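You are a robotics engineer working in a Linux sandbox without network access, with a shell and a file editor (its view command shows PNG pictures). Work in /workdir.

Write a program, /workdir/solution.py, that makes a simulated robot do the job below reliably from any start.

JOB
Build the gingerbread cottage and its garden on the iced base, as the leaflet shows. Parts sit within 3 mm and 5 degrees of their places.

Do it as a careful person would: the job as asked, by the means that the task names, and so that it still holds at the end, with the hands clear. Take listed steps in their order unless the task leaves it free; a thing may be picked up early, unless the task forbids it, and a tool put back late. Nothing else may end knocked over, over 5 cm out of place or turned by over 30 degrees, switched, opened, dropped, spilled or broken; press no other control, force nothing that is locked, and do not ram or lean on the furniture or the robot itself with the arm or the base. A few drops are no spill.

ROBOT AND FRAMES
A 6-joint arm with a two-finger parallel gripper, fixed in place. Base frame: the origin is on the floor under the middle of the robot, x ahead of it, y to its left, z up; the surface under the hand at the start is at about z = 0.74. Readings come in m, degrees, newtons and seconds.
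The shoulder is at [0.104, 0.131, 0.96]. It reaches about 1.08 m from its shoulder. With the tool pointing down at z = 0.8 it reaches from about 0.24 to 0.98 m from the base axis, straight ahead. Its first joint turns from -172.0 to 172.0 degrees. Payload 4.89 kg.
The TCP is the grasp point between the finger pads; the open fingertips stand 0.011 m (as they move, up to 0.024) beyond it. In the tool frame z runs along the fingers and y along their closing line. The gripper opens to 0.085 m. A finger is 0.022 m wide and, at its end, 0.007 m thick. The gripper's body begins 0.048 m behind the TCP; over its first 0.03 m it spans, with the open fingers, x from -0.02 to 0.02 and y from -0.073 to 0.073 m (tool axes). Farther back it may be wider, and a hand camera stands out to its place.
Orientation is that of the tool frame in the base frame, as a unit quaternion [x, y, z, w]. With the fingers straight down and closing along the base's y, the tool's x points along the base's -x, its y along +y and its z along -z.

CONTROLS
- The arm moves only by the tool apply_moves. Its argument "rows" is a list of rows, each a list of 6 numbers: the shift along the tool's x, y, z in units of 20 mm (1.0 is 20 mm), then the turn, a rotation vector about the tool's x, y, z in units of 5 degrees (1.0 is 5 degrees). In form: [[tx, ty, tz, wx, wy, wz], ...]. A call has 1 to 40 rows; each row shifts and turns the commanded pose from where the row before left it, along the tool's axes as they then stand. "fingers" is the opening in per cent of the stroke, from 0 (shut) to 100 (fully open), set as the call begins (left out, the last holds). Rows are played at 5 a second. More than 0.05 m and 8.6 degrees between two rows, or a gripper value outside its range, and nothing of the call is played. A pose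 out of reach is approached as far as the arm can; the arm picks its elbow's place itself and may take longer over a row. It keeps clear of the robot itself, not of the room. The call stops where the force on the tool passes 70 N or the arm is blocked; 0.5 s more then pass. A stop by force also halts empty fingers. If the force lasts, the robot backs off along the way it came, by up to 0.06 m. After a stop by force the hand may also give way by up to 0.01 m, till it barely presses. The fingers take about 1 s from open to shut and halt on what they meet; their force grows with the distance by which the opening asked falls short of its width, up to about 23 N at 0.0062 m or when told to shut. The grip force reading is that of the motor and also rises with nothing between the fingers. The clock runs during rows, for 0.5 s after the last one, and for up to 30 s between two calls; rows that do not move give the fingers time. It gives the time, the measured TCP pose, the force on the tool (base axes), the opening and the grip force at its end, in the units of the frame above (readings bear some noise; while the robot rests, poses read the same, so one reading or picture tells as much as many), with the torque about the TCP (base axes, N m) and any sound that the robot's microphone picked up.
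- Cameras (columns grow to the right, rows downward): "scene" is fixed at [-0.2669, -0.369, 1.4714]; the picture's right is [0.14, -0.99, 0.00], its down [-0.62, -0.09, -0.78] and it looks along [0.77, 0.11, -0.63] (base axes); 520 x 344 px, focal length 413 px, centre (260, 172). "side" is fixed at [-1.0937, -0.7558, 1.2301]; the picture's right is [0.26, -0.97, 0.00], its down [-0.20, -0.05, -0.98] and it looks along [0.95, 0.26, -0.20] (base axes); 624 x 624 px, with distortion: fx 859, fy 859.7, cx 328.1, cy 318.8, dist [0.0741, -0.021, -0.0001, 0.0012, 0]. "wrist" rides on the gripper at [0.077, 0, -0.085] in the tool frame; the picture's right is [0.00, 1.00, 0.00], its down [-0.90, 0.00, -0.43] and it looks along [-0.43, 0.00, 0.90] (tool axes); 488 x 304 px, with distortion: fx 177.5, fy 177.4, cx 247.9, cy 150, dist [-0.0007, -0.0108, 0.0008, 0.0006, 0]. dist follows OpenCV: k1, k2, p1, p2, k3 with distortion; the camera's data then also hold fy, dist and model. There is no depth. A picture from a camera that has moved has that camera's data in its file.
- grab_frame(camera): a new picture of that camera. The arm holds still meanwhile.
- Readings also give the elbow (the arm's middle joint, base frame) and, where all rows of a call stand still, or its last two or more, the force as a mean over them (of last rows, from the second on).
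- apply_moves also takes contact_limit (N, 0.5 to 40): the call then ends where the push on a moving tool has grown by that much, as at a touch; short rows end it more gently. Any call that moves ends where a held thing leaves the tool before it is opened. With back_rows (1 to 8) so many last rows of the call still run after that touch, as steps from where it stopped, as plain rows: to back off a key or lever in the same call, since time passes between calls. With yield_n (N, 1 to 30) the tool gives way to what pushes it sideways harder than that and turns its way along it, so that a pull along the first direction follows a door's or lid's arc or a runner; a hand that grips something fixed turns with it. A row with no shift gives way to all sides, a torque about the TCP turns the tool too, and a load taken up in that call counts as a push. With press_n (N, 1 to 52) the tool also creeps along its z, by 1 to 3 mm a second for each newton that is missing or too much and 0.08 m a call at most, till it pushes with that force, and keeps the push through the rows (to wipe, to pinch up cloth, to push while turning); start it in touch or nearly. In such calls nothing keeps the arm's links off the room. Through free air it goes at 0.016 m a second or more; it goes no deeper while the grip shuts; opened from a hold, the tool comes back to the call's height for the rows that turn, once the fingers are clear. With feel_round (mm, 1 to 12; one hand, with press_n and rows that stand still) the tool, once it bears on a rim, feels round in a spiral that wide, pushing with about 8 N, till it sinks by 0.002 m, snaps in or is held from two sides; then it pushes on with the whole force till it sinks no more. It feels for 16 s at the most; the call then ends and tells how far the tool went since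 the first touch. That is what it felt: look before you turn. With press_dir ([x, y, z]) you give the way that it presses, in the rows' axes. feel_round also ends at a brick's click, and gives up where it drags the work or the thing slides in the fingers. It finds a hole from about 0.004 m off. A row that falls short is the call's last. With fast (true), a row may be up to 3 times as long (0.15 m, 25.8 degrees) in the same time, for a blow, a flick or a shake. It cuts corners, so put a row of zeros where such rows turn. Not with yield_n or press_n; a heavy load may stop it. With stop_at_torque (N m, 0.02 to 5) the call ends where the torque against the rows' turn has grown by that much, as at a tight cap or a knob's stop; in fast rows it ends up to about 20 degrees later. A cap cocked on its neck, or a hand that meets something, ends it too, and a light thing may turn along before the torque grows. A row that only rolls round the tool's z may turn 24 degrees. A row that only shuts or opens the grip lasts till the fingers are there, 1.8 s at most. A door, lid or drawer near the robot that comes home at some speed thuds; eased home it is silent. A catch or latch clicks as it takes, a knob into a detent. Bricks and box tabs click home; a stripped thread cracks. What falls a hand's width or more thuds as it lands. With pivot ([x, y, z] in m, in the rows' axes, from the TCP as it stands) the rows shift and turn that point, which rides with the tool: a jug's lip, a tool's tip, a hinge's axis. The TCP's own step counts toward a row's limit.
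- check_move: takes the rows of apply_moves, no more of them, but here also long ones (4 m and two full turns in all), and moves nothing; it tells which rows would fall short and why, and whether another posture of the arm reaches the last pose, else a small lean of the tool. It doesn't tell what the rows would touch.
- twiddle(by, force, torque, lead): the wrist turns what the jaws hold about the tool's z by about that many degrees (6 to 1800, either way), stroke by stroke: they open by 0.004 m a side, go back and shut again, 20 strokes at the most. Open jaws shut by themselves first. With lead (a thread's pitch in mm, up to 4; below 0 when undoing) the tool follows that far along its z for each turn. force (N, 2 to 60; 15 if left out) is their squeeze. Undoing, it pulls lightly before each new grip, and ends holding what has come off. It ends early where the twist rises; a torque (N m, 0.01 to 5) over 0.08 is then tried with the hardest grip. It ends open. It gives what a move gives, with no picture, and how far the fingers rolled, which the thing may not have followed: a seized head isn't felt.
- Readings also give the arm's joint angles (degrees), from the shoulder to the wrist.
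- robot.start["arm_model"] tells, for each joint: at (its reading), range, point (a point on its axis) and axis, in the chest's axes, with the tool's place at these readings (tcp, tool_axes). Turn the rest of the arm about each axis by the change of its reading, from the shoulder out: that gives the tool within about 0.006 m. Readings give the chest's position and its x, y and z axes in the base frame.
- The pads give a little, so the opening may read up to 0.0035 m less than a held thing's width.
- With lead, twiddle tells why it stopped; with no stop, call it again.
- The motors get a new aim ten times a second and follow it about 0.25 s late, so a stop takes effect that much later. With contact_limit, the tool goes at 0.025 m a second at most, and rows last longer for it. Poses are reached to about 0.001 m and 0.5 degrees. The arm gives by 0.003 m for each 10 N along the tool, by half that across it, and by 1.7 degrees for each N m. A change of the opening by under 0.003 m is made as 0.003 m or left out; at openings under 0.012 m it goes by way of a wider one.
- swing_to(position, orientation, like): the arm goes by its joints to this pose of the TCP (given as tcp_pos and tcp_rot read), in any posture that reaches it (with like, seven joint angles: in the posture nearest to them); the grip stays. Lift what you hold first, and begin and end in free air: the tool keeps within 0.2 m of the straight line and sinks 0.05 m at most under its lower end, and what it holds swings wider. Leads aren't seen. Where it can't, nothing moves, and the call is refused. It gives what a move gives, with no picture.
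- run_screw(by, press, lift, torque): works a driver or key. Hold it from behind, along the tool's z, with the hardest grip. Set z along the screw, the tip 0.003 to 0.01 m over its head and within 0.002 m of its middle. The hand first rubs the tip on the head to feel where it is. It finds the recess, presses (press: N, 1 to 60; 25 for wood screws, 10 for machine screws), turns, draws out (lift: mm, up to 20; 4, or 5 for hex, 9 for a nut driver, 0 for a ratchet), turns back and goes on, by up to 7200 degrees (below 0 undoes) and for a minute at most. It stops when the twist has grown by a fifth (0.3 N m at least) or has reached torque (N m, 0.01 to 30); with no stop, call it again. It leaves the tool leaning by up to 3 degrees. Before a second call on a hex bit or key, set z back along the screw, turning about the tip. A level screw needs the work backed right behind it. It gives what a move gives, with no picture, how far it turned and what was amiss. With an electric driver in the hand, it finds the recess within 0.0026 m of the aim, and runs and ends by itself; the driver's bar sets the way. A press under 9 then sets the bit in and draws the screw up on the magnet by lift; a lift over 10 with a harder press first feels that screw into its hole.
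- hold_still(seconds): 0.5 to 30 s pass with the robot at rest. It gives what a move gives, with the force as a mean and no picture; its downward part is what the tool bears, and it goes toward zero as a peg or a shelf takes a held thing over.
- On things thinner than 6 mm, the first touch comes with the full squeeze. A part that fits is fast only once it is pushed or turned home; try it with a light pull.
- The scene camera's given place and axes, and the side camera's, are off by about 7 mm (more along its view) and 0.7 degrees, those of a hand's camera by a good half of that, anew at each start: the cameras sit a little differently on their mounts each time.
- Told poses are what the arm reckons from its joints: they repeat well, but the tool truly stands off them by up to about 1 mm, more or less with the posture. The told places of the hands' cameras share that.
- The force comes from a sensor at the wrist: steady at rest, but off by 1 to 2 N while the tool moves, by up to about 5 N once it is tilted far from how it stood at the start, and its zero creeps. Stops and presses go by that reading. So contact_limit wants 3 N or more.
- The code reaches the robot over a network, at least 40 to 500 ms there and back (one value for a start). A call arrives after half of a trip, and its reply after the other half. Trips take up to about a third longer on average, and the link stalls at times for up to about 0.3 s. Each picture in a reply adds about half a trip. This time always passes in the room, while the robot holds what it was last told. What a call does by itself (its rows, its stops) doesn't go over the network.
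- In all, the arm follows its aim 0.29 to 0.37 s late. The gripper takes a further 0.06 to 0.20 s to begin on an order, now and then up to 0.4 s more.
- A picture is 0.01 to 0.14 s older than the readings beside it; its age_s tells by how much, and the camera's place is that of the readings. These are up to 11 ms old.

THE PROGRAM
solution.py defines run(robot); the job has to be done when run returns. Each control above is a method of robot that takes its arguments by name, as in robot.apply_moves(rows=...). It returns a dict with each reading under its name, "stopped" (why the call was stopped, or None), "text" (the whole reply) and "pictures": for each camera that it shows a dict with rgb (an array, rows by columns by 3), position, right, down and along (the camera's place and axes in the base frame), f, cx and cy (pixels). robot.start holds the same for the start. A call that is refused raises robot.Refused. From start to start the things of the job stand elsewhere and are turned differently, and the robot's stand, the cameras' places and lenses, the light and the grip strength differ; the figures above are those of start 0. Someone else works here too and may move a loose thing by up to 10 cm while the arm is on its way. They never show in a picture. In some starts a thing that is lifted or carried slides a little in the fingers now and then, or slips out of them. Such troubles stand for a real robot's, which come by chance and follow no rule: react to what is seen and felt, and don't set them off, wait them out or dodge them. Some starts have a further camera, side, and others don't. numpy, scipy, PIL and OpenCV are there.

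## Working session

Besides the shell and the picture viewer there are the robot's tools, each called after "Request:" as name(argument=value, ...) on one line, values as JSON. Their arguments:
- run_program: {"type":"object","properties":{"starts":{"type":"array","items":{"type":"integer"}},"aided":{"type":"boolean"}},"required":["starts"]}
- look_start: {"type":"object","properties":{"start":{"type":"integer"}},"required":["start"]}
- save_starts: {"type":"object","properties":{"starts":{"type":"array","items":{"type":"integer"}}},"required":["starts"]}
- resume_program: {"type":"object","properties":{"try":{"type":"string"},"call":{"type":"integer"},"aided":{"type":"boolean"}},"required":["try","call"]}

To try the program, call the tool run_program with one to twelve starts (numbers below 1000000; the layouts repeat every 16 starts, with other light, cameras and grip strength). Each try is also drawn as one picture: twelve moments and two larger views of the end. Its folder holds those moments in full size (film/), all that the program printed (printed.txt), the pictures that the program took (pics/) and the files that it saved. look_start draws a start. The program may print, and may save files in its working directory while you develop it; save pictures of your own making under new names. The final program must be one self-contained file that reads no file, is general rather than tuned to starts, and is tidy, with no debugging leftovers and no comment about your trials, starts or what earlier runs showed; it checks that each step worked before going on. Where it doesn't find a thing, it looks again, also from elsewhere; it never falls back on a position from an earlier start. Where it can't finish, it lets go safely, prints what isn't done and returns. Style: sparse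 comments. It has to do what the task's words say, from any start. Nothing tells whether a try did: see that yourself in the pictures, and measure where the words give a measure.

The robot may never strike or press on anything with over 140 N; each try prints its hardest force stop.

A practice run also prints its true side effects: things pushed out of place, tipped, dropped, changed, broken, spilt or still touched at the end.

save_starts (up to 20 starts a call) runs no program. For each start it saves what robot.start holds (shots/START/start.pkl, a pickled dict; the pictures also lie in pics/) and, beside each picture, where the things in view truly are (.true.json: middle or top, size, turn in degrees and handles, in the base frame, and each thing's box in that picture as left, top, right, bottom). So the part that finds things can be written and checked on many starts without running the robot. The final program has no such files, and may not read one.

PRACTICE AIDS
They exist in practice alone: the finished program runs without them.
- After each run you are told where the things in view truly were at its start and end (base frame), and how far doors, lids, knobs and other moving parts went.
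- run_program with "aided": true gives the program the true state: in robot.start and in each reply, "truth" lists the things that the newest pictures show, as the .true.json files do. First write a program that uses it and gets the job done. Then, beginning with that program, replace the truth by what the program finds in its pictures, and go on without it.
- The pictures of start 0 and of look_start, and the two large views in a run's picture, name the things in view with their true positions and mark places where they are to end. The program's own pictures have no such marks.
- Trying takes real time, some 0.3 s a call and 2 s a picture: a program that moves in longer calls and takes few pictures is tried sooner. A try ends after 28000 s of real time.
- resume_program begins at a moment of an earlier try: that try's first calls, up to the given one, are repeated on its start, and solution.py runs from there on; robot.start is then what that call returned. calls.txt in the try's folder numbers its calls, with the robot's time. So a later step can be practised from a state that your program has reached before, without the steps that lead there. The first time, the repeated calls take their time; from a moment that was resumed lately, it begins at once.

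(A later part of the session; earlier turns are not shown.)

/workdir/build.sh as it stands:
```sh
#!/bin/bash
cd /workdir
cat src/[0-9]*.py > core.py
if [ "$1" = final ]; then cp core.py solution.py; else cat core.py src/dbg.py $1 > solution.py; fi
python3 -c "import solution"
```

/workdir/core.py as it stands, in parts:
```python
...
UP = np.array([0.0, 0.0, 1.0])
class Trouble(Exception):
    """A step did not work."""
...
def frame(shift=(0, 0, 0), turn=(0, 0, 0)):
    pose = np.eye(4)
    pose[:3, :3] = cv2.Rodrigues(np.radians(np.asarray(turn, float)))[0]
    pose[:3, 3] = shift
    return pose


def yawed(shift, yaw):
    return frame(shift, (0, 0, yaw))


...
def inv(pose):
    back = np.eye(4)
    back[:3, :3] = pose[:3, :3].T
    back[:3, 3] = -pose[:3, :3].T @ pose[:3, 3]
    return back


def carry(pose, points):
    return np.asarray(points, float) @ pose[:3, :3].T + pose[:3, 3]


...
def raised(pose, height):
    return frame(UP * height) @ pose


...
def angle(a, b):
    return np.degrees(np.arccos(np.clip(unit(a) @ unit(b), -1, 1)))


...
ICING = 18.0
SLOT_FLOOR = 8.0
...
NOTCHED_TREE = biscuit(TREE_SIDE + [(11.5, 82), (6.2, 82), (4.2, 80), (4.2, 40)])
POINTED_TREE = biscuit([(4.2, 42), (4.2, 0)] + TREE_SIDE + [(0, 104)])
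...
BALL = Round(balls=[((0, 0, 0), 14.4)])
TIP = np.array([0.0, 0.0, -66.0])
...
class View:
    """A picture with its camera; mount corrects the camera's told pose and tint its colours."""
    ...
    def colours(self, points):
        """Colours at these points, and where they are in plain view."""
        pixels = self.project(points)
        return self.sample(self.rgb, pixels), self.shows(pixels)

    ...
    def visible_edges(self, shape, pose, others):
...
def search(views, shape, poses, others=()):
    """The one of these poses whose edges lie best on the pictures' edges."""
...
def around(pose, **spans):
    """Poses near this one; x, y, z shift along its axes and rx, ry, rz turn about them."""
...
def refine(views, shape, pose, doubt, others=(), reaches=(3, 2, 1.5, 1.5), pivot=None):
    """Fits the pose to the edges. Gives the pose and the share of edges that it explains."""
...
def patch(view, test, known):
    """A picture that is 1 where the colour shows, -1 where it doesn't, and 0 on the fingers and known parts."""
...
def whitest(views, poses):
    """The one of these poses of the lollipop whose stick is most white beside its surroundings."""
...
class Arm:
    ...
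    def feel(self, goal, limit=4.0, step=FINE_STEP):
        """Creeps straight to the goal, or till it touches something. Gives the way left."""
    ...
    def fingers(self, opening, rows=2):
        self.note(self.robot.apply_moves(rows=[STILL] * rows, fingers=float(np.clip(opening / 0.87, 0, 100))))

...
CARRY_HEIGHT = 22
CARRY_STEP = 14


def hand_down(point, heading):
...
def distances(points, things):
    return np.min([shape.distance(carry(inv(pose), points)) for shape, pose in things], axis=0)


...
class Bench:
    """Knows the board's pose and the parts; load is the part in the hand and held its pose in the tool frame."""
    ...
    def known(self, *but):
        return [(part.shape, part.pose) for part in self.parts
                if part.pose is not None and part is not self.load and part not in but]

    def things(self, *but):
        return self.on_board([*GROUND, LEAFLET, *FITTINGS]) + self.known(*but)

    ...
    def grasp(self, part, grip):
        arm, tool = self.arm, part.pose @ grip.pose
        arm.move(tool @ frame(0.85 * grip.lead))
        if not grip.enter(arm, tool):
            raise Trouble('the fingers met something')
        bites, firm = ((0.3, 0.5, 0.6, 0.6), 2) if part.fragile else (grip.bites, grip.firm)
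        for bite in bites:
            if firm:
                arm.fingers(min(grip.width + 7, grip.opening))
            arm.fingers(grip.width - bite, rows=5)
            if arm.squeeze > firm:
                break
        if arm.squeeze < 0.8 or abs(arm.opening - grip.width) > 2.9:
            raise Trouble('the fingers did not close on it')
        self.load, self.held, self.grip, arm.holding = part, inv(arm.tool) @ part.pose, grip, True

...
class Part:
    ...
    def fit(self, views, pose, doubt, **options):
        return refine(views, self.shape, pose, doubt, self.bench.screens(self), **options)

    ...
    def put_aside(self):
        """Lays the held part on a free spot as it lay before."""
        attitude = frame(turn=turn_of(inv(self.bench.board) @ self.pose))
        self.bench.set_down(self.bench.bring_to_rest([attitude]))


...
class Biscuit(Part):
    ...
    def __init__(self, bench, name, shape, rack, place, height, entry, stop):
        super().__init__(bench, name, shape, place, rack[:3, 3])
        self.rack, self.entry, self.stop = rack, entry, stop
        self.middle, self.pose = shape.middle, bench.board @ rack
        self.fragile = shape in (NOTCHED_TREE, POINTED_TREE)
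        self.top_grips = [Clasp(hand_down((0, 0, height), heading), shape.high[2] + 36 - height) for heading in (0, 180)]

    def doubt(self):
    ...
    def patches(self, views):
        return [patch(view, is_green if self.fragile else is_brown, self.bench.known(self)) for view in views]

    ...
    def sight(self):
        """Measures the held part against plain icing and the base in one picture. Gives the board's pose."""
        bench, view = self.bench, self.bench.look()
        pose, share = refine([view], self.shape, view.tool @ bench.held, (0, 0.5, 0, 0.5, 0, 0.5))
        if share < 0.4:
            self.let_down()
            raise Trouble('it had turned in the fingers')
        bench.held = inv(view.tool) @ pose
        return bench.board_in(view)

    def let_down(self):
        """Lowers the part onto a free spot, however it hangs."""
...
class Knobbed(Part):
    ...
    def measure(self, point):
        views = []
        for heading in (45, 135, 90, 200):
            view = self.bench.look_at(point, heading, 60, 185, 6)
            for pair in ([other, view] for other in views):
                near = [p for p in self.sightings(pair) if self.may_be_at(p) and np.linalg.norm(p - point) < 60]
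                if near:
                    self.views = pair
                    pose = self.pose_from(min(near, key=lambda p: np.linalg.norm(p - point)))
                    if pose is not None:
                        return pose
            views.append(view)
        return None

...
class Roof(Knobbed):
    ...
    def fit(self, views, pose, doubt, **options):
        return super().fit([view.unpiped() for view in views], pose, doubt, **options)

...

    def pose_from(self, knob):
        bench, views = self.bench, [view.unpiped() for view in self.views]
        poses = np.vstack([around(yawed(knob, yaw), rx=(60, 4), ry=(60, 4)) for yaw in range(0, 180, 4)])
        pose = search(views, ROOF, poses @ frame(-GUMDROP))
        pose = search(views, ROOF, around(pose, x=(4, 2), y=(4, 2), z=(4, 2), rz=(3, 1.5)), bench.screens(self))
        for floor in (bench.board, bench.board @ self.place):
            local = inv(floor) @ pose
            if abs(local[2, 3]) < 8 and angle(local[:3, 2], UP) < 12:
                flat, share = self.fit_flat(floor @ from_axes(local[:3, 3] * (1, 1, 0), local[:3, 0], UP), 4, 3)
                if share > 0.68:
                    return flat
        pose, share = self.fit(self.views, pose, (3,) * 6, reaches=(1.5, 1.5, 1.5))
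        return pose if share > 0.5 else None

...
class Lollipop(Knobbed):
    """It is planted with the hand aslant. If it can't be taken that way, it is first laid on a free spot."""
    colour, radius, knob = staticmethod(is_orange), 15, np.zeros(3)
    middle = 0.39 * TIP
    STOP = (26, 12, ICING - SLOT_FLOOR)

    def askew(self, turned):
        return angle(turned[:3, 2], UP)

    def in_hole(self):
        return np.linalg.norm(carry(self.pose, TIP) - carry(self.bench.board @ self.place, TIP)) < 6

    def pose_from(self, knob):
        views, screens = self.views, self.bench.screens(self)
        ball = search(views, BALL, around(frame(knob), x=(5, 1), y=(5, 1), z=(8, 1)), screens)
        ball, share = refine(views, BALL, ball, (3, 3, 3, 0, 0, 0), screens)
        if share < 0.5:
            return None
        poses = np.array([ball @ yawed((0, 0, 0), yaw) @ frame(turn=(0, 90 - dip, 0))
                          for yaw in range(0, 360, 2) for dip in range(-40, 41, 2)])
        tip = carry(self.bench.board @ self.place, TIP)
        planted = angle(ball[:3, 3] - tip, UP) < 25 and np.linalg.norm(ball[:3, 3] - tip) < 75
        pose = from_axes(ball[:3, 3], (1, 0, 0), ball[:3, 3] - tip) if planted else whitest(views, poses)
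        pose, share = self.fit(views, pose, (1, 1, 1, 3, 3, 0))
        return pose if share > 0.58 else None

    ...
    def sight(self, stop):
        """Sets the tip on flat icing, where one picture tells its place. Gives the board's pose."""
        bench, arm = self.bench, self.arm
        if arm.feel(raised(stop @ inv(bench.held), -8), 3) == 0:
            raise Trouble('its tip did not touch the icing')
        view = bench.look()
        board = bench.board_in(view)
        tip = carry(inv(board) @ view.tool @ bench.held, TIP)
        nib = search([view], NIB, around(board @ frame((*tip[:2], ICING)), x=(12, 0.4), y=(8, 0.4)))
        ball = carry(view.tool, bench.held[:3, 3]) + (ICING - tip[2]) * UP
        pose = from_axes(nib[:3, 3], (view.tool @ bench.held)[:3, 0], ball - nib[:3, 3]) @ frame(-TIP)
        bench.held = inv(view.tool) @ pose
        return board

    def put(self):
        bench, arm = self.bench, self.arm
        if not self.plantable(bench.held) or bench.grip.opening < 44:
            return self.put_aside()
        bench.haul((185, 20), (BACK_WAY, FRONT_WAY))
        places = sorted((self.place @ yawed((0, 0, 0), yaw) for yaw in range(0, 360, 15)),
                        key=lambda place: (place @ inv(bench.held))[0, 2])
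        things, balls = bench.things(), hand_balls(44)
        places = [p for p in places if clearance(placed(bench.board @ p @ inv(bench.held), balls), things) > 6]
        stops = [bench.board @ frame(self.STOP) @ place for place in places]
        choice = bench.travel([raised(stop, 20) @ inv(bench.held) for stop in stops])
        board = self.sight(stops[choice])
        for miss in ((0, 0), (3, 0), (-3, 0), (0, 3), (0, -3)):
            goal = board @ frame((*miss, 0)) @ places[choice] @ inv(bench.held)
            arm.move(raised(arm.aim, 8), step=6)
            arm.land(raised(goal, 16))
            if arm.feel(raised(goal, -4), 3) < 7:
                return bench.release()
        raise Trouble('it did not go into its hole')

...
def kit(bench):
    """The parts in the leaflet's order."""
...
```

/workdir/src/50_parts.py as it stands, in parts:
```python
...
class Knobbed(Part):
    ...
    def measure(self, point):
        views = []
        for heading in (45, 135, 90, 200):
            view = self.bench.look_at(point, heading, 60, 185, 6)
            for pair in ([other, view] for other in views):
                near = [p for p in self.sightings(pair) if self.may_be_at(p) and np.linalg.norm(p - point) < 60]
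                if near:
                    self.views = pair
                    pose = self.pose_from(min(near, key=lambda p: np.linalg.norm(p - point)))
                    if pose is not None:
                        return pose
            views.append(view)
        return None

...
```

View /workdir/runs/037_start6/film/05_288s.png

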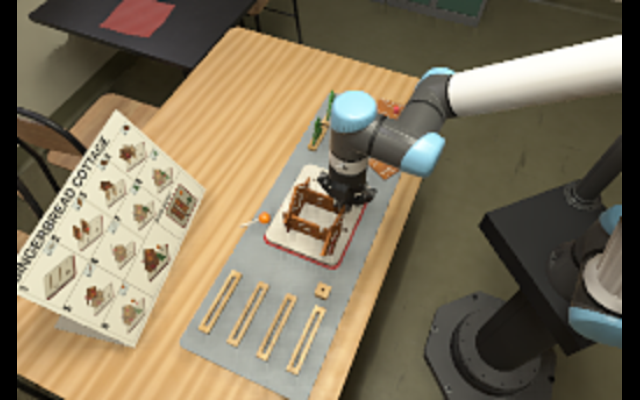

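```bash
cd /workdir && python3 - <<'E'
import re
def sub(path, old, new):
    s=open(path).read(); assert s.count(old)==1,(path,old,s.count(old)); open(path,'w').write(s.replace(old,new))
B='src/40_bench.py'; P='src/50_parts.py'
sub(B,"""CARRY_STEP = 14
""","""CARRY_STEP = 14
GENTLE_BITES = 5 * (0,) + 4 * (0.3,) + 4 * (0.6,) + (1, 1.5)
""")
sub(B,"""        bites, firm = ((0.3, 0.5, 0.6, 0.6), 2) if part.fragile else (grip.bites, grip.firm)
        for bite in bites:
            if firm:
                arm.fingers(min(grip.width + 7, grip.opening))
""","""        run_up, bites, firm = (3.5, GENTLE_BITES, 1.7) if part.fragile else (7, grip.bites, grip.firm)
        for bite in bites:
            if firm:
                arm.fingers(min(grip.width + run_up, grip.opening))
""")
sub(P,"""        self.fragile = shape in (NOTCHED_TREE, POINTED_TREE)
""","""        self.fragile = shape in (NOTCHED_TREE, POINTED_TREE)
        self.colour = is_green if self.fragile else is_brown
""")
sub(P,"patch(view, is_green if self.fragile else is_brown, self.bench.known(self))","patch(view, self.colour, self.bench.known(self))")
sub(P,"""        if share < 0.4:
            self.let_down()
""","""        colours, seen = view.colours(carry(pose, view.visible_edges(self.shape, pose, ())[:, :3] * (1, 0, 1)))
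        if share < 0.45 and self.colour(colours[seen]).mean() < 0.57:
            self.let_down()
""")
sub(P,"np.linalg.norm(p - point) < 60]\n                if near:","np.linalg.norm(p - point) < 150]\n                if near:")
sub(P,"    STOP = (26, 12, ICING - SLOT_FLOOR)","    STOP = (20, 14, ICING - SLOT_FLOOR)")
sub(P,"""    def pose_from(self, knob):
        views, screens = self.views, self.bench.screens(self)
""","""    def resting(self, ball):
        \"\"\"The poses about this ball in which the stick lies on something.\"\"\"
        poses = np.array([ball @ yawed((0, 0, 0), yaw) @ frame(turn=(0, 90 - dip, 0))
                          for yaw in range(0, 360, 2) for dip in np.arange(-42, 43, 1.5)])
        sticks = poses[:, None, :3, 3] + np.arange(-64, -20, 6)[:, None] * poses[:, None, :3, 2]
        room = distances(sticks, self.bench.things(self)).min(1)
        return poses[np.argsort(abs(room - 2.4))[:600]]

    def pose_from(self, knob):
        views, screens = self.views, self.bench.screens(self)
""")
sub(P,"""        poses = np.array([ball @ yawed((0, 0, 0), yaw) @ frame(turn=(0, 90 - dip, 0))
                          for yaw in range(0, 360, 2) for dip in range(-40, 41, 2)])
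        tip = carry""","""        tip = carry""")
sub(P,"if planted else whitest(views, poses)","if planted else whitest(views, self.resting(ball))")
sub(P,"""        if arm.feel(raised(stop @ inv(bench.held), -8), 3) == 0:
""","""        if arm.feel(raised(stop @ inv(bench.held), -8), 3) == 0:
            self.put_aside()
""")
sub(P,"x=(12, 0.4), y=(8, 0.4)","x=(14, 0.4), y=(8, 0.4)")
sub(P,"""        raise Trouble('it did not go into its hole')""","""        self.put_aside()
        raise Trouble('it did not go into its hole')""")
E
./build.sh
cat > tmp/lol.py <<'E'
import pickle,sys,glob,time
sys.path.insert(0,'/workdir')
from core import *
class R: pass
st=pickle.load(open('/workdir/shots/0/start.pkl','rb'))
for run in sorted(glob.glob('/workdir/runs/03[78]_start*')):
    L=pickle.load(open(run+'/log.pkl','rb'))
    r=R(); r.start=st; b=Bench(r); b.board=L['fits'][-1][6]; b.parts=kit(b); lol=b.parts[-1]
    for i,f in enumerate(L['fits']):
        if f[1]=='LOLLIPOP' and (inv(b.board)@f[3])[2,3]<50:
            if i>20:
                for p in b.parts[:-1]: p.pose=b.board@p.place
            lol.views=[View(*L['views'][n]) for n in f[0]]
            t=[t for n in f[0] for t in (L['truth'][n] or []) if 'orange lolli' in t['name']]
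            t0=time.time(); p=lol.pose_from(f[3][:3,3]); dt=time.time()-t0
            c=np.array(t[0]['centre'])*1000
            e=lambda p: np.round(np.linalg.norm(carry(p,0.39*TIP)-c),1)
            print(run[-10:],i,'old %.2f'%f[4],e(f[3]),'tilt %.0f'%angle(f[3][:3,2],UP),'| new',p is not None and (e(p),round(angle(p[:3,2],UP))),'true tilt',t[0]['tilt'],'%.1fs'%dt)
E
python3 tmp/lol.py
```

```text
37_start10 10 old 0.81 1.1 tilt 90 | new (np.float64(1.1), 90) true tilt 89 0.5s
37_start10 55 old 0.73 1.0 tilt 90 | new (np.float64(1.0), 90) true tilt 89 0.5s
37_start11 10 old 0.76 1.9 tilt 75 | new (np.float64(1.5), 80) true tilt 79 0.5s
037_start2 10 old 0.70 3.1 tilt 93 | new (np.float64(2.0), 90) true tilt 89 0.5s
037_start2 59 old 0.85 4.3 tilt 84 | new (np.float64(3.4), 91) true tilt 89 0.5s
037_start3 10 old 0.89 1.5 tilt 86 | new (np.float64(1.3), 84) true tilt 83 0.5s
037_start3 55 old 0.88 1.8 tilt 86 | new (np.float64(1.6), 84) true tilt 83 0.5s
037_start5 10 old 0.80 2.0 tilt 72 | new (np.float64(2.0), 71) true tilt 70 0.5s
037_start5 58 old 0.77 2.0 tilt 71 | new (np.float64(2.0), 70) true tilt 70 0.5s
037_start6 10 old 0.78 1.6 tilt 75 | new (np.float64(1.6), 74) true tilt 74 0.4s
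037_start6 93 old 0.75 1.5 tilt 77 | new False true tilt 74 0.5s
037_start6 96 old 0.93 2.2 tilt 83 | new (np.float64(1.9), 80) true tilt 80 0.5s
037_start8 10 old 0.82 1.9 tilt 80 | new (np.float64(1.9), 80) true tilt 79 0.4s
037_start8 56 old 0.75 1.6 tilt 82 | new (np.float64(1.6), 80) true tilt 79 0.5s
037_start9 10 old 0.80 1.9 tilt 81 | new (np.float64(1.9), 81) true tilt 80 0.4s
037_start9 63 old 0.52 42.6 tilt 105 | new False true tilt 80 0.5s
037_start9 69 old 0.83 2.1 tilt 83 | new (np.float64(1.8), 80) true tilt 80 0.5s
037_start9 72 old 0.80 1.5 tilt 84 | new (np.float64(1.2), 81) true tilt 80 0.5s
38_start11 10 old 0.84 1.5 tilt 80 | new (np.float64(1.4), 80) true tilt 79 0.4s
38_start11 56 old 0.71 1.5 tilt 75 | new (np.float64(1.5), 75) true tilt 79 0.5s
38_start13 10 old 0.82 1.8 tilt 71 | new (np.float64(1.7), 71) true tilt 70 0.4s
38_start13 66 old 0.78 1.8 tilt 71 | new (np.float64(1.8), 70) true tilt 70 0.4s
38_start14 10 old 0.77 1.4 tilt 89 | new (np.float64(1.4), 90) true tilt 89 0.4s
38_start14 56 old 0.73 1.3 tilt 90 | new (np.float64(1.3), 90) true tilt 89 0.4s
38_start14 59 old 0.93 0.9 tilt 82 | new (np.float64(0.9), 82) true tilt 80 0.4s
38_start15 10 old 0.74 2.1 tilt 82 | new (np.float64(2.1), 81) true tilt 80 0.4s
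38_start15 76 old 0.60 2.7 tilt 85 | new (np.float64(1.6), 81) true tilt 79 0.4s
38_start15 79 old 0.95 0.9 tilt 82 | new (np.float64(0.9), 81) true tilt 80 0.4s
38_start16 10 old 0.79 0.5 tilt 90 | new (np.float64(0.5), 90) true tilt 89 0.4s
38_start16 55 old 0.76 0.6 tilt 90 | new (np.float64(0.6), 90) true tilt 89 0.4s
38_start16 58 old 0.95 1.0 tilt 80 | new (np.float64(0.6), 78) true tilt 77 0.4s
38_start16 61 old 0.97 1.1 tilt 81 | new (np.float64(1.1), 80) true tilt 80 0.4s
38_start17 10 old 0.72 3.2 tilt 75 | new (np.float64(0.6), 80) true tilt 80 0.4s
38_start17 59 old 0.72 6.5 tilt 68 | new (np.float64(1.4), 79) true tilt 80 0.4s
38_start20 10 old 0.61 17.6 tilt 119 | new False true tilt 79 0.4s
38_start20 82 old 0.51 13.3 tilt 113 | new (np.float64(2.6), 80) true tilt 80 0.4s
38_start20 84 old 0.48 16.3 tilt 81 | new False true tilt 80 0.4s
38_start20 86 old 0.75 1.2 tilt 82 | new (np.float64(1.2), 81) true tilt 80 0.4s
38_start20 92 old 0.53 8.6 tilt 64 | new (np.float64(1.7), 78) true tilt 80 0.4s
38_start20 94 old 0.60 7.2 tilt 67 | new (np.float64(2.5), 77) true tilt 80 0.4s
38_start20 100 old 0.53 11.1 tilt 61 | new (np.float64(1.6), 79) true tilt 80 0.4s
38_start20 102 old 0.68 6.0 tilt 69 | new (np.float64(2.1), 79) true tilt 80 0.4s
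38_start20 108 old 0.53 9.9 tilt 61 | new (np.float64(1.8), 77) true tilt 80 0.4s
38_start20 110 old 0.30 24.4 tilt 129 | new False true tilt 80 0.4s
38_start20 112 old 0.39 15.6 tilt 116 | new (np.float64(1.7), 80) true tilt 80 0.4s
38_start20 114 old 0.70 1.0 tilt 84 | new (np.float64(1.0), 80) true tilt 80 0.4s
38_start20 117 old 0.93 1.6 tilt 83 | new (np.float64(1.3), 81) true tilt 80 0.4s
```

```bash
cd /workdir && cat > tmp/lol2.py <<'E'
import pickle,sys,glob,time
sys.path.insert(0,'/workdir')
from core import *
class R: pass
st=pickle.load(open('/workdir/shots/0/start.pkl','rb'))
L=pickle.load(open('/workdir/runs/037_start6/log.pkl','rb'))
r=R(); r.start=st; b=Bench(r); b.board=L['fits'][-1][6]; b.parts=kit(b); lol=b.parts[-1]
f=L['fits'][93]
for p in b.parts[:-1]: p.pose=b.board@p.place
lol.views=views=[View(*L['views'][n]) for n in f[0]]
p=inv(b.board)@f[3]; print(p[:3,3],carry(p,TIP))
ball=frame(f[3][:3,3])
ps=lol.resting(ball); w=whitest(views,ps); print(carry(inv(b.board)@w,TIP)); q,s=lol.fit(views,w,(1,1,1,3,3,0)); print(s,carry(inv(b.board)@q,TIP))
screens=b.screens(lol)
ball = search(views, BALL, around(frame(f[3][:3,3]), x=(5, 1), y=(5, 1), z=(8, 1)), screens)
ball, share = refine(views, BALL, ball, (3, 3, 3, 0, 0, 0), screens); print(share, (inv(b.board)@ball)[:3,3])
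ps=lol.resting(ball); w=whitest(views,ps); print(carry(inv(b.board)@w,TIP)); q,s=lol.fit(views,w,(1,1,1,3,3,0)); print(s,carry(inv(b.board)@q,TIP))
E
python3 tmp/lol2.py; S=2.5 python3 tmp/fits.py 037:6 93
```

```text
[-73.16882365 118.13314575  14.47731176] [-111.82097056  169.5283933    -0.37327976]
[-109.37122164  170.03700762   -4.26770099]
0.578544061302682 [-108.93505873  169.84907105   -5.49552222]
0.8620689655172413 [-73.10964987 118.18441346  14.37431898]
[-109.31204785  170.08827533   -4.37069377]
0.573076923076923 [-108.94103835  169.86650788   -5.52571483]
```

View /workdir/tmp/a.png

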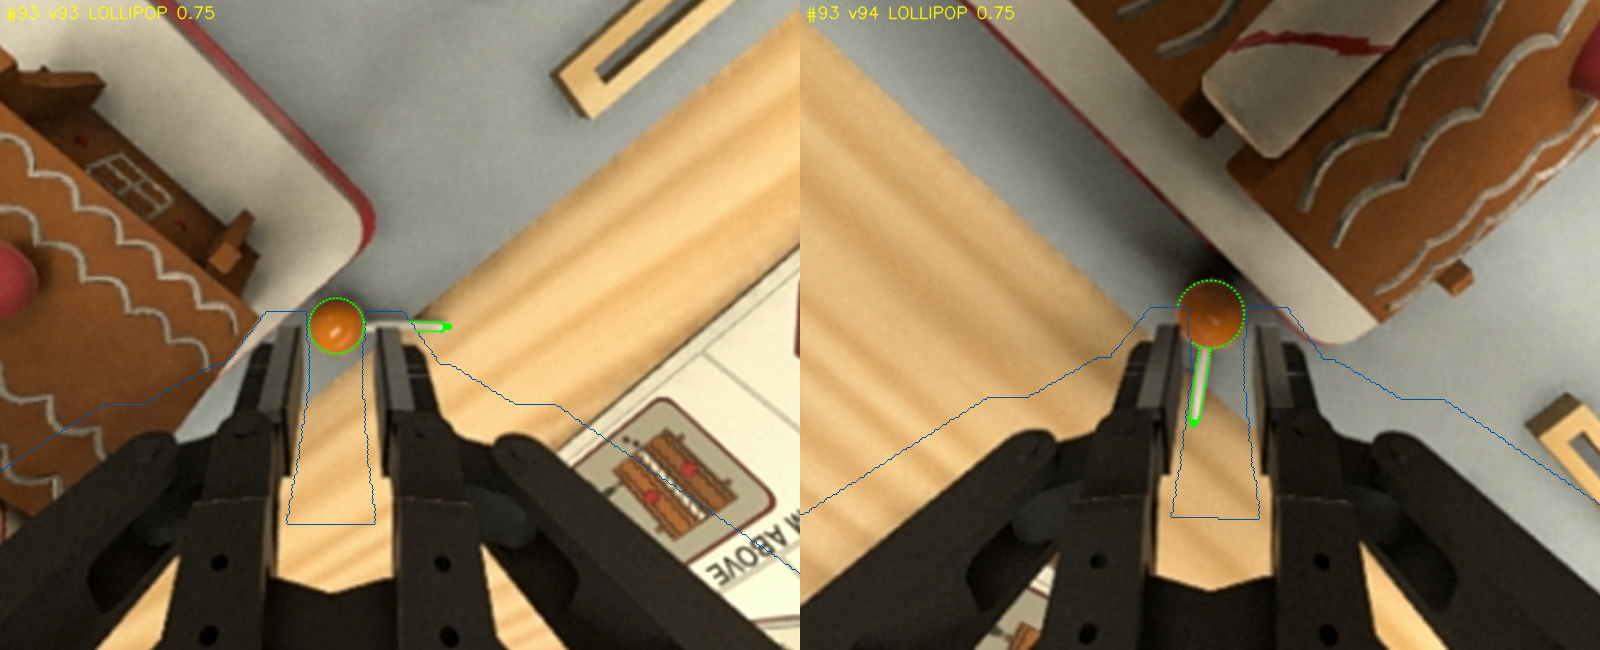

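```bash
cd /workdir && sed -i 's/self.bench.look_at(point, heading, 60, 185, 6)/self.bench.look_at(point, heading, 60, 185, 12)/' src/50_parts.py && ./build.sh
```

```text
(no output)
```

Request:
run_program(starts=[12,17,21,22,23,24,25,26,27,28], aided=true)

```text
start 12: the program ran to its end; ended at 788 s after 346 calls; force stops 0; side effects: none; picture: runs/041_start12/film.png
truly, at the start (base frame, m): gingerbread wall middle [0.597, -0.103, 0.783], turned -135.0 degrees; gingerbread wall middle [0.647, -0.152, 0.783], turned -135.0 degrees; door gable middle [0.696, -0.202, 0.809], turned -135.0 degrees; window gable middle [0.746, -0.251, 0.809], turned -135.0 degrees; gingerbread roof middle [0.223, -0.491, 0.763], turned -45.0 degrees; gingerbread roof middle [0.293, -0.562, 0.763], turned -45.0 degrees; striped candy stick middle [0.177, -0.608, 0.77], turned -135.0 degrees; notched tree biscuit middle [0.371, -0.619, 0.791], turned -135.0 degrees; pointed tree biscuit middle [0.3, -0.689, 0.802], turned -135.0 degrees; orange lollipop middle [0.826, -0.231, 0.756], turned 159.0 degrees; iced cottage base middle [0.456, -0.385, 0.759], turned -135.0 degrees; grey biscuit board middle [0.456, -0.385, 0.755], turned -135.0 degrees
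truly, at the end (base frame, m): gingerbread wall middle [0.51, -0.337, 0.791], turned 135.0 degrees; gingerbread wall middle [0.451, -0.397, 0.791], turned 135.0 degrees; door gable middle [0.452, -0.338, 0.827], turned -135.0 degrees; window gable middle [0.509, -0.395, 0.827], turned -135.0 degrees; gingerbread roof middle [0.508, -0.34, 0.867], turned 45.0 degrees; gingerbread roof middle [0.454, -0.393, 0.867], turned -135.0 degrees; striped candy stick middle [0.481, -0.366, 0.892], turned -135.0 degrees; notched tree biscuit middle [0.376, -0.415, 0.799], turned -135.0 degrees; pointed tree biscuit middle [0.376, -0.415, 0.81], turned 135.0 degrees; orange lollipop middle [0.435, -0.48, 0.798], turned 91.0 degrees; iced cottage base middle [0.456, -0.385, 0.759], turned -135.0 degrees; grey biscuit board middle [0.456, -0.385, 0.755], turned -135.0 degrees
                                                                                                                                                                                                                                                                                                                                                                                                                                                                                                                                                                                                                                                                                                                                                                                                                                                                                                                                                                                                                                                                                                                                                                                                                                                                                                                                                                                                                                                                                                                                                                                  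                                                                                                                                                                                                                                                                                                                                                                                                                                                                                                                                                                                                                                                                                                                                                                                                                                                                                                                                                                          
END t=788 cpu 35 views 93 not done: []

start 17: the program ran to its end; ended at 820 s after 403 calls; force stops 0; side effects: none; picture: runs/041_start17/film.png
truly, at the start (base frame, m): gingerbread wall middle [0.598, -0.173, 0.783], turned -135.0 degrees; gingerbread wall middle [0.647, -0.223, 0.783], turned -135.0 degrees; door gable middle [0.697, -0.272, 0.809], turned -135.0 degrees; window gable middle [0.746, -0.322, 0.809], turned -135.0 degrees; gingerbread roof middle [0.188, -0.533, 0.763], turned -26.0 degrees; gingerbread roof middle [0.313, -0.649, 0.763], turned 127.0 degrees; striped candy stick middle [0.177, -0.679, 0.77], turned -135.0 degrees; notched tree biscuit middle [0.371, -0.689, 0.791], turned -135.0 degrees; pointed tree biscuit middle [0.301, -0.76, 0.802], turned -135.0 degrees; orange lollipop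 middle [0.6, -0.504, 0.76], turned -40.0 degrees; iced cottage base middle [0.456, -0.456, 0.759], turned -135.0 degrees; grey biscuit board middle [0.456, -0.456, 0.755], turned -135.0 degrees; cottage leaflet middle [0.904, -0.417, 0.873], turned -141.0 degrees
truly, at the end (base frame, m): gingerbread wall middle [0.512, -0.409, 0.791], turned 135.0 degrees; gingerbread wall middle [0.452, -0.468, 0.791], turned 135.0 degrees; door gable middle [0.454, -0.41, 0.827], turned -135.0 degrees; window gable middle [0.511, -0.467, 0.827], turned -135.0 degrees; gingerbread roof middle [0.51, -0.412, 0.867], turned 45.0 degrees; gingerbread roof middle [0.456, -0.465, 0.867], turned 45.0 degrees; striped candy stick middle [0.482, -0.438, 0.892], turned -135.0 degrees; notched tree biscuit middle [0.376, -0.487, 0.799], turned -135.0 degrees; pointed tree biscuit middle [0.376, -0.487, 0.81], turned 135.0 degrees; orange lollipop middle [0.435, -0.55, 0.798], turned 120.0 degrees; iced cottage base middle [0.456, -0.456, 0.759], turned -135.0 degrees; grey biscuit board middle [0.456, -0.456, 0.755], turned -135.0 degrees
                                                                                                                                                                                                                                                                                                                                                                                                                                                                                                                                                                                                                                                                                                                                                                                                                                                                                                                                                                                                                                                                                                                                                                                                                                                                                                          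                                                                                                                                                                                                                                                                                                                                                                                                                                                                                                                                                                                                                                                                                                                                                                                                                                                                                                                                                                                                                                                                                                                                                                                                                                                 
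END t=820 cpu 40 views 115 not done: []

start 21: the program ran to its end; ended at 884 s after 417 calls; force stops 0; side effects: none; picture: runs/041_start21/film.png
truly, at the start (base frame, m): gingerbread wall middle [0.704, -0.138, 0.783], turned -135.0 degrees; gingerbread wall middle [0.753, -0.188, 0.783], turned -135.0 degrees; door gable middle [0.803, -0.237, 0.809], turned -135.0 degrees; window gable middle [0.852, -0.287, 0.809], turned -135.0 degrees; gingerbread roof middle [0.329, -0.527, 0.763], turned -45.0 degrees; gingerbread roof middle [0.399, -0.598, 0.763], turned -45.0 degrees; striped candy stick middle [0.283, -0.644, 0.77], turned -135.0 degrees; notched tree biscuit middle [0.477, -0.654, 0.791], turned -135.0 degrees; pointed tree biscuit middle [0.406, -0.725, 0.802], turned -135.0 degrees; orange lollipop middle [0.546, -0.215, 0.756], turned 75.0 degrees
truly, at the end (base frame, m): gingerbread wall middle [0.617, -0.372, 0.791], turned 135.0 degrees; gingerbread wall middle [0.559, -0.432, 0.791], turned 135.0 degrees; door gable middle [0.559, -0.374, 0.827], turned -134.0 degrees; window gable middle [0.617, -0.431, 0.827], turned -134.0 degrees; gingerbread roof middle [0.614, -0.375, 0.867], turned 45.0 degrees; gingerbread roof middle [0.569, -0.436, 0.867], turned -135.0 degrees; striped candy stick middle [0.588, -0.402, 0.892], turned -135.0 degrees; notched tree biscuit middle [0.482, -0.45, 0.799], turned -135.0 degrees; pointed tree biscuit middle [0.482, -0.45, 0.81], turned 135.0 degrees; orange lollipop middle [0.541, -0.516, 0.798], turned 91.0 degrees; iced cottage base middle [0.562, -0.421, 0.759], turned -135.0 degrees; grey biscuit board middle [0.562, -0.421, 0.755], turned -135.0 degrees
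                                                                                                                                                                                                                                                                                                                                                                                                                                                                                                                                                                                                                                                                                                                                                                                                                                                                                                                                                                                                                                                                                                                                                                                                                                                                                                                                                                                                                                                                                                                                                                                                                                                                                                                                                                                                                                                                                                                                                                                                                                                                                                                                                                                                                                                                                                                                                                                                                                                                                                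                                                           
END t=884 cpu 38 views 111 not done: []

start 22: the program ran to its end; ended at 704 s after 321 calls; force stops 0; side effects: none; picture: runs/041_start22/film.png
truly, at the start (base frame, m): gingerbread wall middle [0.668, -0.103, 0.783], turned -135.0 degrees; gingerbread wall middle [0.718, -0.152, 0.783], turned -135.0 degrees; door gable middle [0.767, -0.202, 0.809], turned -135.0 degrees; window gable middle [0.817, -0.251, 0.809], turned -135.0 degrees; gingerbread roof middle [0.279, -0.473, 0.763], turned 106.0 degrees; gingerbread roof middle [0.188, -0.631, 0.763], turned -134.0 degrees; striped candy stick middle [0.247, -0.608, 0.77], turned -135.0 degrees; notched tree biscuit middle [0.442, -0.619, 0.791], turned -135.0 degrees; pointed tree biscuit middle [0.371, -0.689, 0.802], turned -135.0 degrees; orange lollipop middle [0.687, -0.418, 0.758], turned -102.0 degrees; iced cottage base middle [0.527, -0.385, 0.759], turned -135.0 degrees; grey biscuit board middle [0.527, -0.385, 0.755], turned -135.0 degrees
truly, at the end (base frame, m): gingerbread wall middle [0.581, -0.339, 0.791], turned 135.0 degrees; gingerbread wall middle [0.522, -0.398, 0.791], turned 135.0 degrees; door gable middle [0.524, -0.341, 0.827], turned -135.0 degrees; window gable middle [0.58, -0.397, 0.827], turned -135.0 degrees; gingerbread roof middle [0.579, -0.343, 0.867], turned -135.0 degrees; gingerbread roof middle [0.525, -0.396, 0.867], turned -135.0 degrees; striped candy stick middle [0.551, -0.368, 0.892], turned -135.0 degrees; notched tree biscuit middle [0.447, -0.416, 0.799], turned -135.0 degrees; pointed tree biscuit middle [0.447, -0.416, 0.81], turned 135.0 degrees; orange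 lollipop middle [0.506, -0.479, 0.798], turned 120.0 degrees; iced cottage base middle [0.527, -0.385, 0.759], turned -135.0 degrees; grey biscuit board middle [0.527, -0.385, 0.755], turned -135.0 degrees
                                                                                                                                                                                                                                                                                                                                                                                                                                                                                                                                                                                                                                                                                                                                                                                                                                                                                                                                                                                                                                                                                                                                                                                                                                                                                                                                                                                                                                                                                                                                                                                                                                                                                                                                                                                                                                                                                                                                                                                                                                                                                                                                                                                                                                                                                 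                                                                                                                                                                                                                                                                           
END t=704 cpu 35 views 90 not done: []

start 23: the program ran to its end; ended at 633 s after 312 calls; force stops 0; side effects: none; picture: runs/041_start23/film.png
truly, at the start (base frame, m): gingerbread wall middle [0.633, 0.004, 0.783], turned -135.0 degrees; gingerbread wall middle [0.682, -0.046, 0.783], turned -135.0 degrees; door gable middle [0.732, -0.095, 0.809], turned -135.0 degrees; window gable middle [0.781, -0.145, 0.809], turned -135.0 degrees; gingerbread roof middle [0.258, -0.385, 0.763], turned -45.0 degrees; gingerbread roof middle [0.329, -0.456, 0.763], turned -45.0 degrees; striped candy stick middle [0.212, -0.502, 0.77], turned -135.0 degrees; notched tree biscuit middle [0.407, -0.513, 0.791], turned -135.0 degrees; pointed tree biscuit middle [0.336, -0.583, 0.802], turned -135.0 degrees; orange lollipop middle [0.739, -0.249, 0.756], turned -112.0 degrees; iced cottage base middle [0.491, -0.279, 0.759], turned -135.0 degrees; grey biscuit board middle [0.491, -0.279, 0.755], turned -135.0 degrees
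truly, at the end (base frame, m): gingerbread wall middle [0.546, -0.232, 0.791], turned 135.0 degrees; gingerbread wall middle [0.487, -0.291, 0.791], turned 135.0 degrees; door gable middle [0.488, -0.233, 0.827], turned -135.0 degrees; window gable middle [0.546, -0.29, 0.827], turned -135.0 degrees; gingerbread roof middle [0.543, -0.234, 0.867], turned 45.0 degrees; gingerbread roof middle [0.49, -0.287, 0.867], turned -135.0 degrees; striped candy stick middle [0.517, -0.261, 0.892], turned -135.0 degrees; notched tree biscuit middle [0.412, -0.31, 0.799], turned -135.0 degrees; pointed tree biscuit middle [0.412, -0.31, 0.81], turned 135.0 degrees; orange lollipop middle [0.471, -0.374, 0.798], turned 96.0 degrees; iced cottage base middle [0.491, -0.279, 0.759], turned -135.0 degrees; grey biscuit board middle [0.491, -0.279, 0.755], turned -135.0 degrees; cottage leaflet middle [0.865, -0.395, 0.873], turned -147.0 degrees
                                                                                                                                                                                                                                                                                                                                                                                                                                                                                                                                                                                                                                                                                                                                                                                                                                                                                                                                                                                                                                                                                                                                                                                                                                                                                                                                                                                                                                                                                                             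                                                                                                                                                                                                                                                                                                                                                                                                                                                                                                                                                                                                                                                                                                                                                                                                                                                                                                                                                                                                                                               
END t=633 cpu 34 views 78 not done: []

start 24: the program ran to its end; ended at 680 s after 305 calls; force stops 0; side effects: none; picture: runs/041_start24/film.png
truly, at the start (base frame, m): gingerbread wall middle [0.633, -0.138, 0.783], turned -135.0 degrees; gingerbread wall middle [0.682, -0.188, 0.783], turned -135.0 degrees; door gable middle [0.732, -0.237, 0.809], turned -135.0 degrees; window gable middle [0.781, -0.287, 0.809], turned -135.0 degrees; gingerbread roof middle [0.258, -0.527, 0.763], turned -45.0 degrees; gingerbread roof middle [0.329, -0.598, 0.763], turned -45.0 degrees; striped candy stick middle [0.212, -0.644, 0.77], turned -135.0 degrees; notched tree biscuit middle [0.406, -0.654, 0.791], turned -135.0 degrees; pointed tree biscuit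 middle [0.336, -0.725, 0.802], turned -135.0 degrees; orange lollipop middle [0.688, -0.359, 0.76], turned 62.0 degrees; iced cottage base middle [0.491, -0.421, 0.759], turned -135.0 degrees; grey biscuit board middle [0.491, -0.421, 0.755], turned -135.0 degrees
truly, at the end (base frame, m): gingerbread wall middle [0.547, -0.374, 0.791], turned 135.0 degrees; gingerbread wall middle [0.487, -0.433, 0.791], turned 135.0 degrees; door gable middle [0.489, -0.375, 0.827], turned -135.0 degrees; window gable middle [0.546, -0.431, 0.827], turned -135.0 degrees; gingerbread roof middle [0.544, -0.377, 0.867], turned 45.0 degrees; gingerbread roof middle [0.491, -0.429, 0.867], turned -135.0 degrees; striped candy stick middle [0.517, -0.402, 0.892], turned -135.0 degrees; notched tree biscuit middle [0.412, -0.451, 0.799], turned -134.0 degrees; pointed tree biscuit middle [0.411, -0.451, 0.81], turned 135.0 degrees; orange lollipop middle [0.47, -0.515, 0.798], turned -60.0 degrees; iced cottage base middle [0.491, -0.421, 0.759], turned -135.0 degrees; grey biscuit board middle [0.491, -0.421, 0.755], turned -135.0 degrees
                                                                                                                                                                                                                                                                                                                                                                                                                                                                                                                                                                                                                                                                                                                                                                                                                                                                                                                                                                                                                                                                                                                                                                                                                                                                                                     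                                                                                                                                                                                                                                                                                                                                                                                                                                                                                                                                                                                                                                                                                                                                                                                                                                                                                                                                                                                                                                                                                                                                                                                                                                                       
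END t=680 cpu 34 views 78 not done: []

start 25: the program ran to its end; ended at 2078 s after 937 calls; force stops 0; side effects: none; picture: runs/041_start25/film.png
truly, at the start (base frame, m): gingerbread wall middle [0.704, -0.067, 0.783], turned -135.0 degrees; gingerbread wall middle [0.753, -0.117, 0.783], turned -135.0 degrees; door gable middle [0.803, -0.166, 0.809], turned -135.0 degrees; window gable middle [0.852, -0.216, 0.809], turned -135.0 degrees; gingerbread roof middle [0.329, -0.456, 0.763], turned -45.0 degrees; gingerbread roof middle [0.4, -0.527, 0.763], turned -45.0 degrees; striped candy stick middle [0.283, -0.573, 0.77], turned -135.0 degrees; notched tree biscuit middle [0.477, -0.583, 0.791], turned -135.0 degrees; pointed tree biscuit middle [0.407, -0.654, 0.802], turned -135.0 degrees; orange lollipop middle [0.735, -0.242, 0.76], turned -150.0 degrees
truly, at the end (base frame, m): gingerbread wall middle [0.615, -0.304, 0.791], turned 135.0 degrees; gingerbread wall middle [0.556, -0.363, 0.791], turned 135.0 degrees; door gable middle [0.558, -0.305, 0.827], turned -135.0 degrees; window gable middle [0.615, -0.362, 0.827], turned -135.0 degrees; gingerbread roof middle [0.613, -0.307, 0.867], turned 45.0 degrees; gingerbread roof middle [0.564, -0.353, 0.875], turned 45.0 degrees; striped candy stick middle [0.549, -0.375, 0.839], turned 45.0 degrees; notched tree biscuit middle [0.482, -0.38, 0.799], turned -135.0 degrees; pointed tree biscuit middle [0.483, -0.38, 0.81], turned 135.0 degrees; orange lollipop middle [0.515, -0.476, 0.771], turned 126.0 degrees; iced cottage base middle [0.562, -0.349, 0.759], turned -135.0 degrees; grey biscuit board middle [0.562, -0.35, 0.755], turned -135.0 degrees; cottage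 leaflet middle [0.88, -0.439, 0.873], turned -140.0 degrees
                                                                                                                                                                                                                                                                                                                                                                                                                                                                                                                                                                                                                                                                                                                                                                                                                                                                                                                                                                                                                                                                                                                                                                                                                                                                                                                                                                                                                                                                                                                                                                                                                                                                                                                                                                                                                                                                                                                                                                                                                                                                                                                                                                                                                                                                                                                                                                                                                                   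                                                                               
END t=2078 cpu 212 views 261 not done: ['right roof', 'candy stick', 'lollipop']

start 26: the program ran to its end; ended at 861 s after 401 calls; force stops 0; side effects: none; picture: runs/041_start26/film.png
truly, at the start (base frame, m): gingerbread wall middle [0.739, -0.103, 0.783], turned -135.0 degrees; gingerbread wall middle [0.788, -0.152, 0.783], turned -135.0 degrees; door gable middle [0.838, -0.202, 0.809], turned -135.0 degrees; window gable middle [0.887, -0.251, 0.809], turned -135.0 degrees; gingerbread roof middle [0.364, -0.491, 0.763], turned -45.0 degrees; gingerbread roof middle [0.435, -0.562, 0.763], turned -45.0 degrees; striped candy stick middle [0.318, -0.608, 0.77], turned -135.0 degrees; notched tree biscuit middle [0.513, -0.619, 0.791], turned -135.0 degrees; pointed tree biscuit middle [0.442, -0.689, 0.802], turned -135.0 degrees; orange lollipop middle [0.746, -0.023, 0.754], turned -172.0 degrees; iced cottage base middle [0.598, -0.385, 0.759], turned -135.0 degrees
truly, at the end (base frame, m): gingerbread wall middle [0.653, -0.338, 0.791], turned 135.0 degrees; gingerbread wall middle [0.593, -0.398, 0.791], turned 135.0 degrees; door gable middle [0.595, -0.34, 0.827], turned -135.0 degrees; window gable middle [0.652, -0.396, 0.827], turned -135.0 degrees; gingerbread roof middle [0.65, -0.342, 0.867], turned 45.0 degrees; gingerbread roof middle [0.597, -0.395, 0.867], turned -135.0 degrees; striped candy stick middle [0.622, -0.366, 0.892], turned -135.0 degrees; notched tree biscuit middle [0.519, -0.416, 0.799], turned -135.0 degrees; pointed tree biscuit middle [0.518, -0.416, 0.81], turned 135.0 degrees; orange lollipop middle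 [0.577, -0.478, 0.798], turned 78.0 degrees; iced cottage base middle [0.598, -0.385, 0.759], turned -135.0 degrees; grey biscuit board middle [0.598, -0.385, 0.755], turned -135.0 degrees
                                                                                                                                                                                                                                                                                                                                                                                                                                                                                                                                                                                                                                                                                                                                                                                                                                                                                                                                                                                                                                                                                                                                                                                                                                                                                                                                                                                                                                                                                                                                                                                                                                                                                                                                                                                                                                                                                                                                                                                                                                                                                                                                                                                                                                                                                                  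                                                                                                                                                                                                                                                         
END t=861 cpu 51 views 109 not done: []

start 27: the program ran to its end; ended at 646 s after 309 calls; force stops 0; side effects: none; picture: runs/041_start27/film.png
truly, at the start (base frame, m): gingerbread wall middle [0.704, -0.067, 0.783], turned -135.0 degrees; gingerbread wall middle [0.753, -0.117, 0.783], turned -135.0 degrees; door gable middle [0.803, -0.166, 0.809], turned -135.0 degrees; window gable middle [0.852, -0.216, 0.809], turned -135.0 degrees; gingerbread roof middle [0.299, -0.452, 0.763], turned 103.0 degrees; gingerbread roof middle [0.399, -0.527, 0.763], turned -45.0 degrees; striped candy stick middle [0.283, -0.573, 0.77], turned -135.0 degrees; notched tree biscuit middle [0.477, -0.583, 0.791], turned -135.0 degrees; pointed tree biscuit middle [0.406, -0.654, 0.802], turned -135.0 degrees; orange lollipop middle [0.669, -0.227, 0.76], turned 104.0 degrees
truly, at the end (base frame, m): gingerbread wall middle [0.616, -0.302, 0.791], turned 135.0 degrees; gingerbread wall middle [0.557, -0.361, 0.791], turned 135.0 degrees; door gable middle [0.559, -0.303, 0.827], turned -135.0 degrees; window gable middle [0.615, -0.36, 0.827], turned -135.0 degrees; gingerbread roof middle [0.614, -0.306, 0.867], turned -135.0 degrees; gingerbread roof middle [0.561, -0.359, 0.867], turned -135.0 degrees; striped candy stick middle [0.587, -0.331, 0.892], turned -135.0 degrees; notched tree biscuit middle [0.482, -0.38, 0.799], turned -135.0 degrees; pointed tree biscuit middle [0.482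, -0.379, 0.81], turned 135.0 degrees; orange lollipop middle [0.542, -0.446, 0.798], turned -35.0 degrees; iced cottage base middle [0.562, -0.35, 0.759], turned -135.0 degrees; grey biscuit board middle [0.562, -0.35, 0.755], turned -135.0 degrees
                                                                                                                                                                                                                                                                                                                                                                                                                                                                                                                                                                                                                                                                                                                                                                                                                                                                                                                                                                                                                                                                                                                                                                                                                                                                                                                                                                                                                                                                                                                                                                                                                                                                                                                                                                                                                                                                                                                                                                                                                                                                                                                                                                                                                                      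                                                                                                                                                                                                                                                                                                                      
END t=646 cpu 35 views 79 not done: []

start 28: the program ran to its end; ended at 1192 s after 505 calls; force stops 0; side effects: none; picture: runs/041_start28/film.png
truly, at the start (base frame, m): gingerbread wall middle [0.598, -0.103, 0.783], turned -135.0 degrees; gingerbread wall middle [0.647, -0.152, 0.783], turned -135.0 degrees; door gable middle [0.697, -0.202, 0.809], turned -135.0 degrees; window gable middle [0.746, -0.251, 0.809], turned -135.0 degrees; gingerbread roof middle [0.223, -0.491, 0.763], turned -45.0 degrees; gingerbread roof middle [0.293, -0.562, 0.763], turned -45.0 degrees; striped candy stick middle [0.177, -0.608, 0.77], turned -135.0 degrees; notched tree biscuit middle [0.371, -0.619, 0.791], turned -135.0 degrees; pointed tree biscuit middle [0.301, -0.689, 0.802], turned -135.0 degrees; orange lollipop middle [0.827, -0.231, 0.756], turned 159.0 degrees; iced cottage base middle [0.456, -0.385, 0.759], turned -135.0 degrees; grey biscuit board middle [0.456, -0.385, 0.755], turned -135.0 degrees
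truly, at the end (base frame, m): gingerbread wall middle [0.511, -0.339, 0.791], turned 135.0 degrees; gingerbread wall middle [0.452, -0.398, 0.791], turned 135.0 degrees; door gable middle [0.454, -0.34, 0.827], turned -135.0 degrees; window gable middle [0.51, -0.397, 0.827], turned 45.0 degrees; gingerbread roof middle [0.509, -0.343, 0.867], turned 45.0 degrees; gingerbread roof middle [0.456, -0.396, 0.867], turned -135.0 degrees; striped candy stick middle [0.482, -0.368, 0.892], turned -135.0 degrees; notched tree biscuit middle [0.376, -0.416, 0.799], turned -136.0 degrees; pointed tree biscuit middle [0.376, -0.416, 0.81], turned 135.0 degrees; orange lollipop middle [0.435, -0.48, 0.798], turned 90.0 degrees; iced cottage base middle [0.456, -0.386, 0.759], turned -135.0 degrees; grey biscuit board middle [0.456, -0.385, 0.755], turned -135.0 degrees
                                                                                                                                                                                                                                                                                                                                                                                                                                                                                                                                                                                                                                                                                                                                                                                                                                                                                                                                                                                                                                                                                                                                                                                                                                                                                                                                                                                                                                                                                                                                                                                    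                                                                                                                                                                                                                                                                                                                                                                                                                                                                                                                                                                                                                                                                                                                                                                                                                                                                                                                                                                      
END t=1192 cpu 63 views 121 not done: []
```

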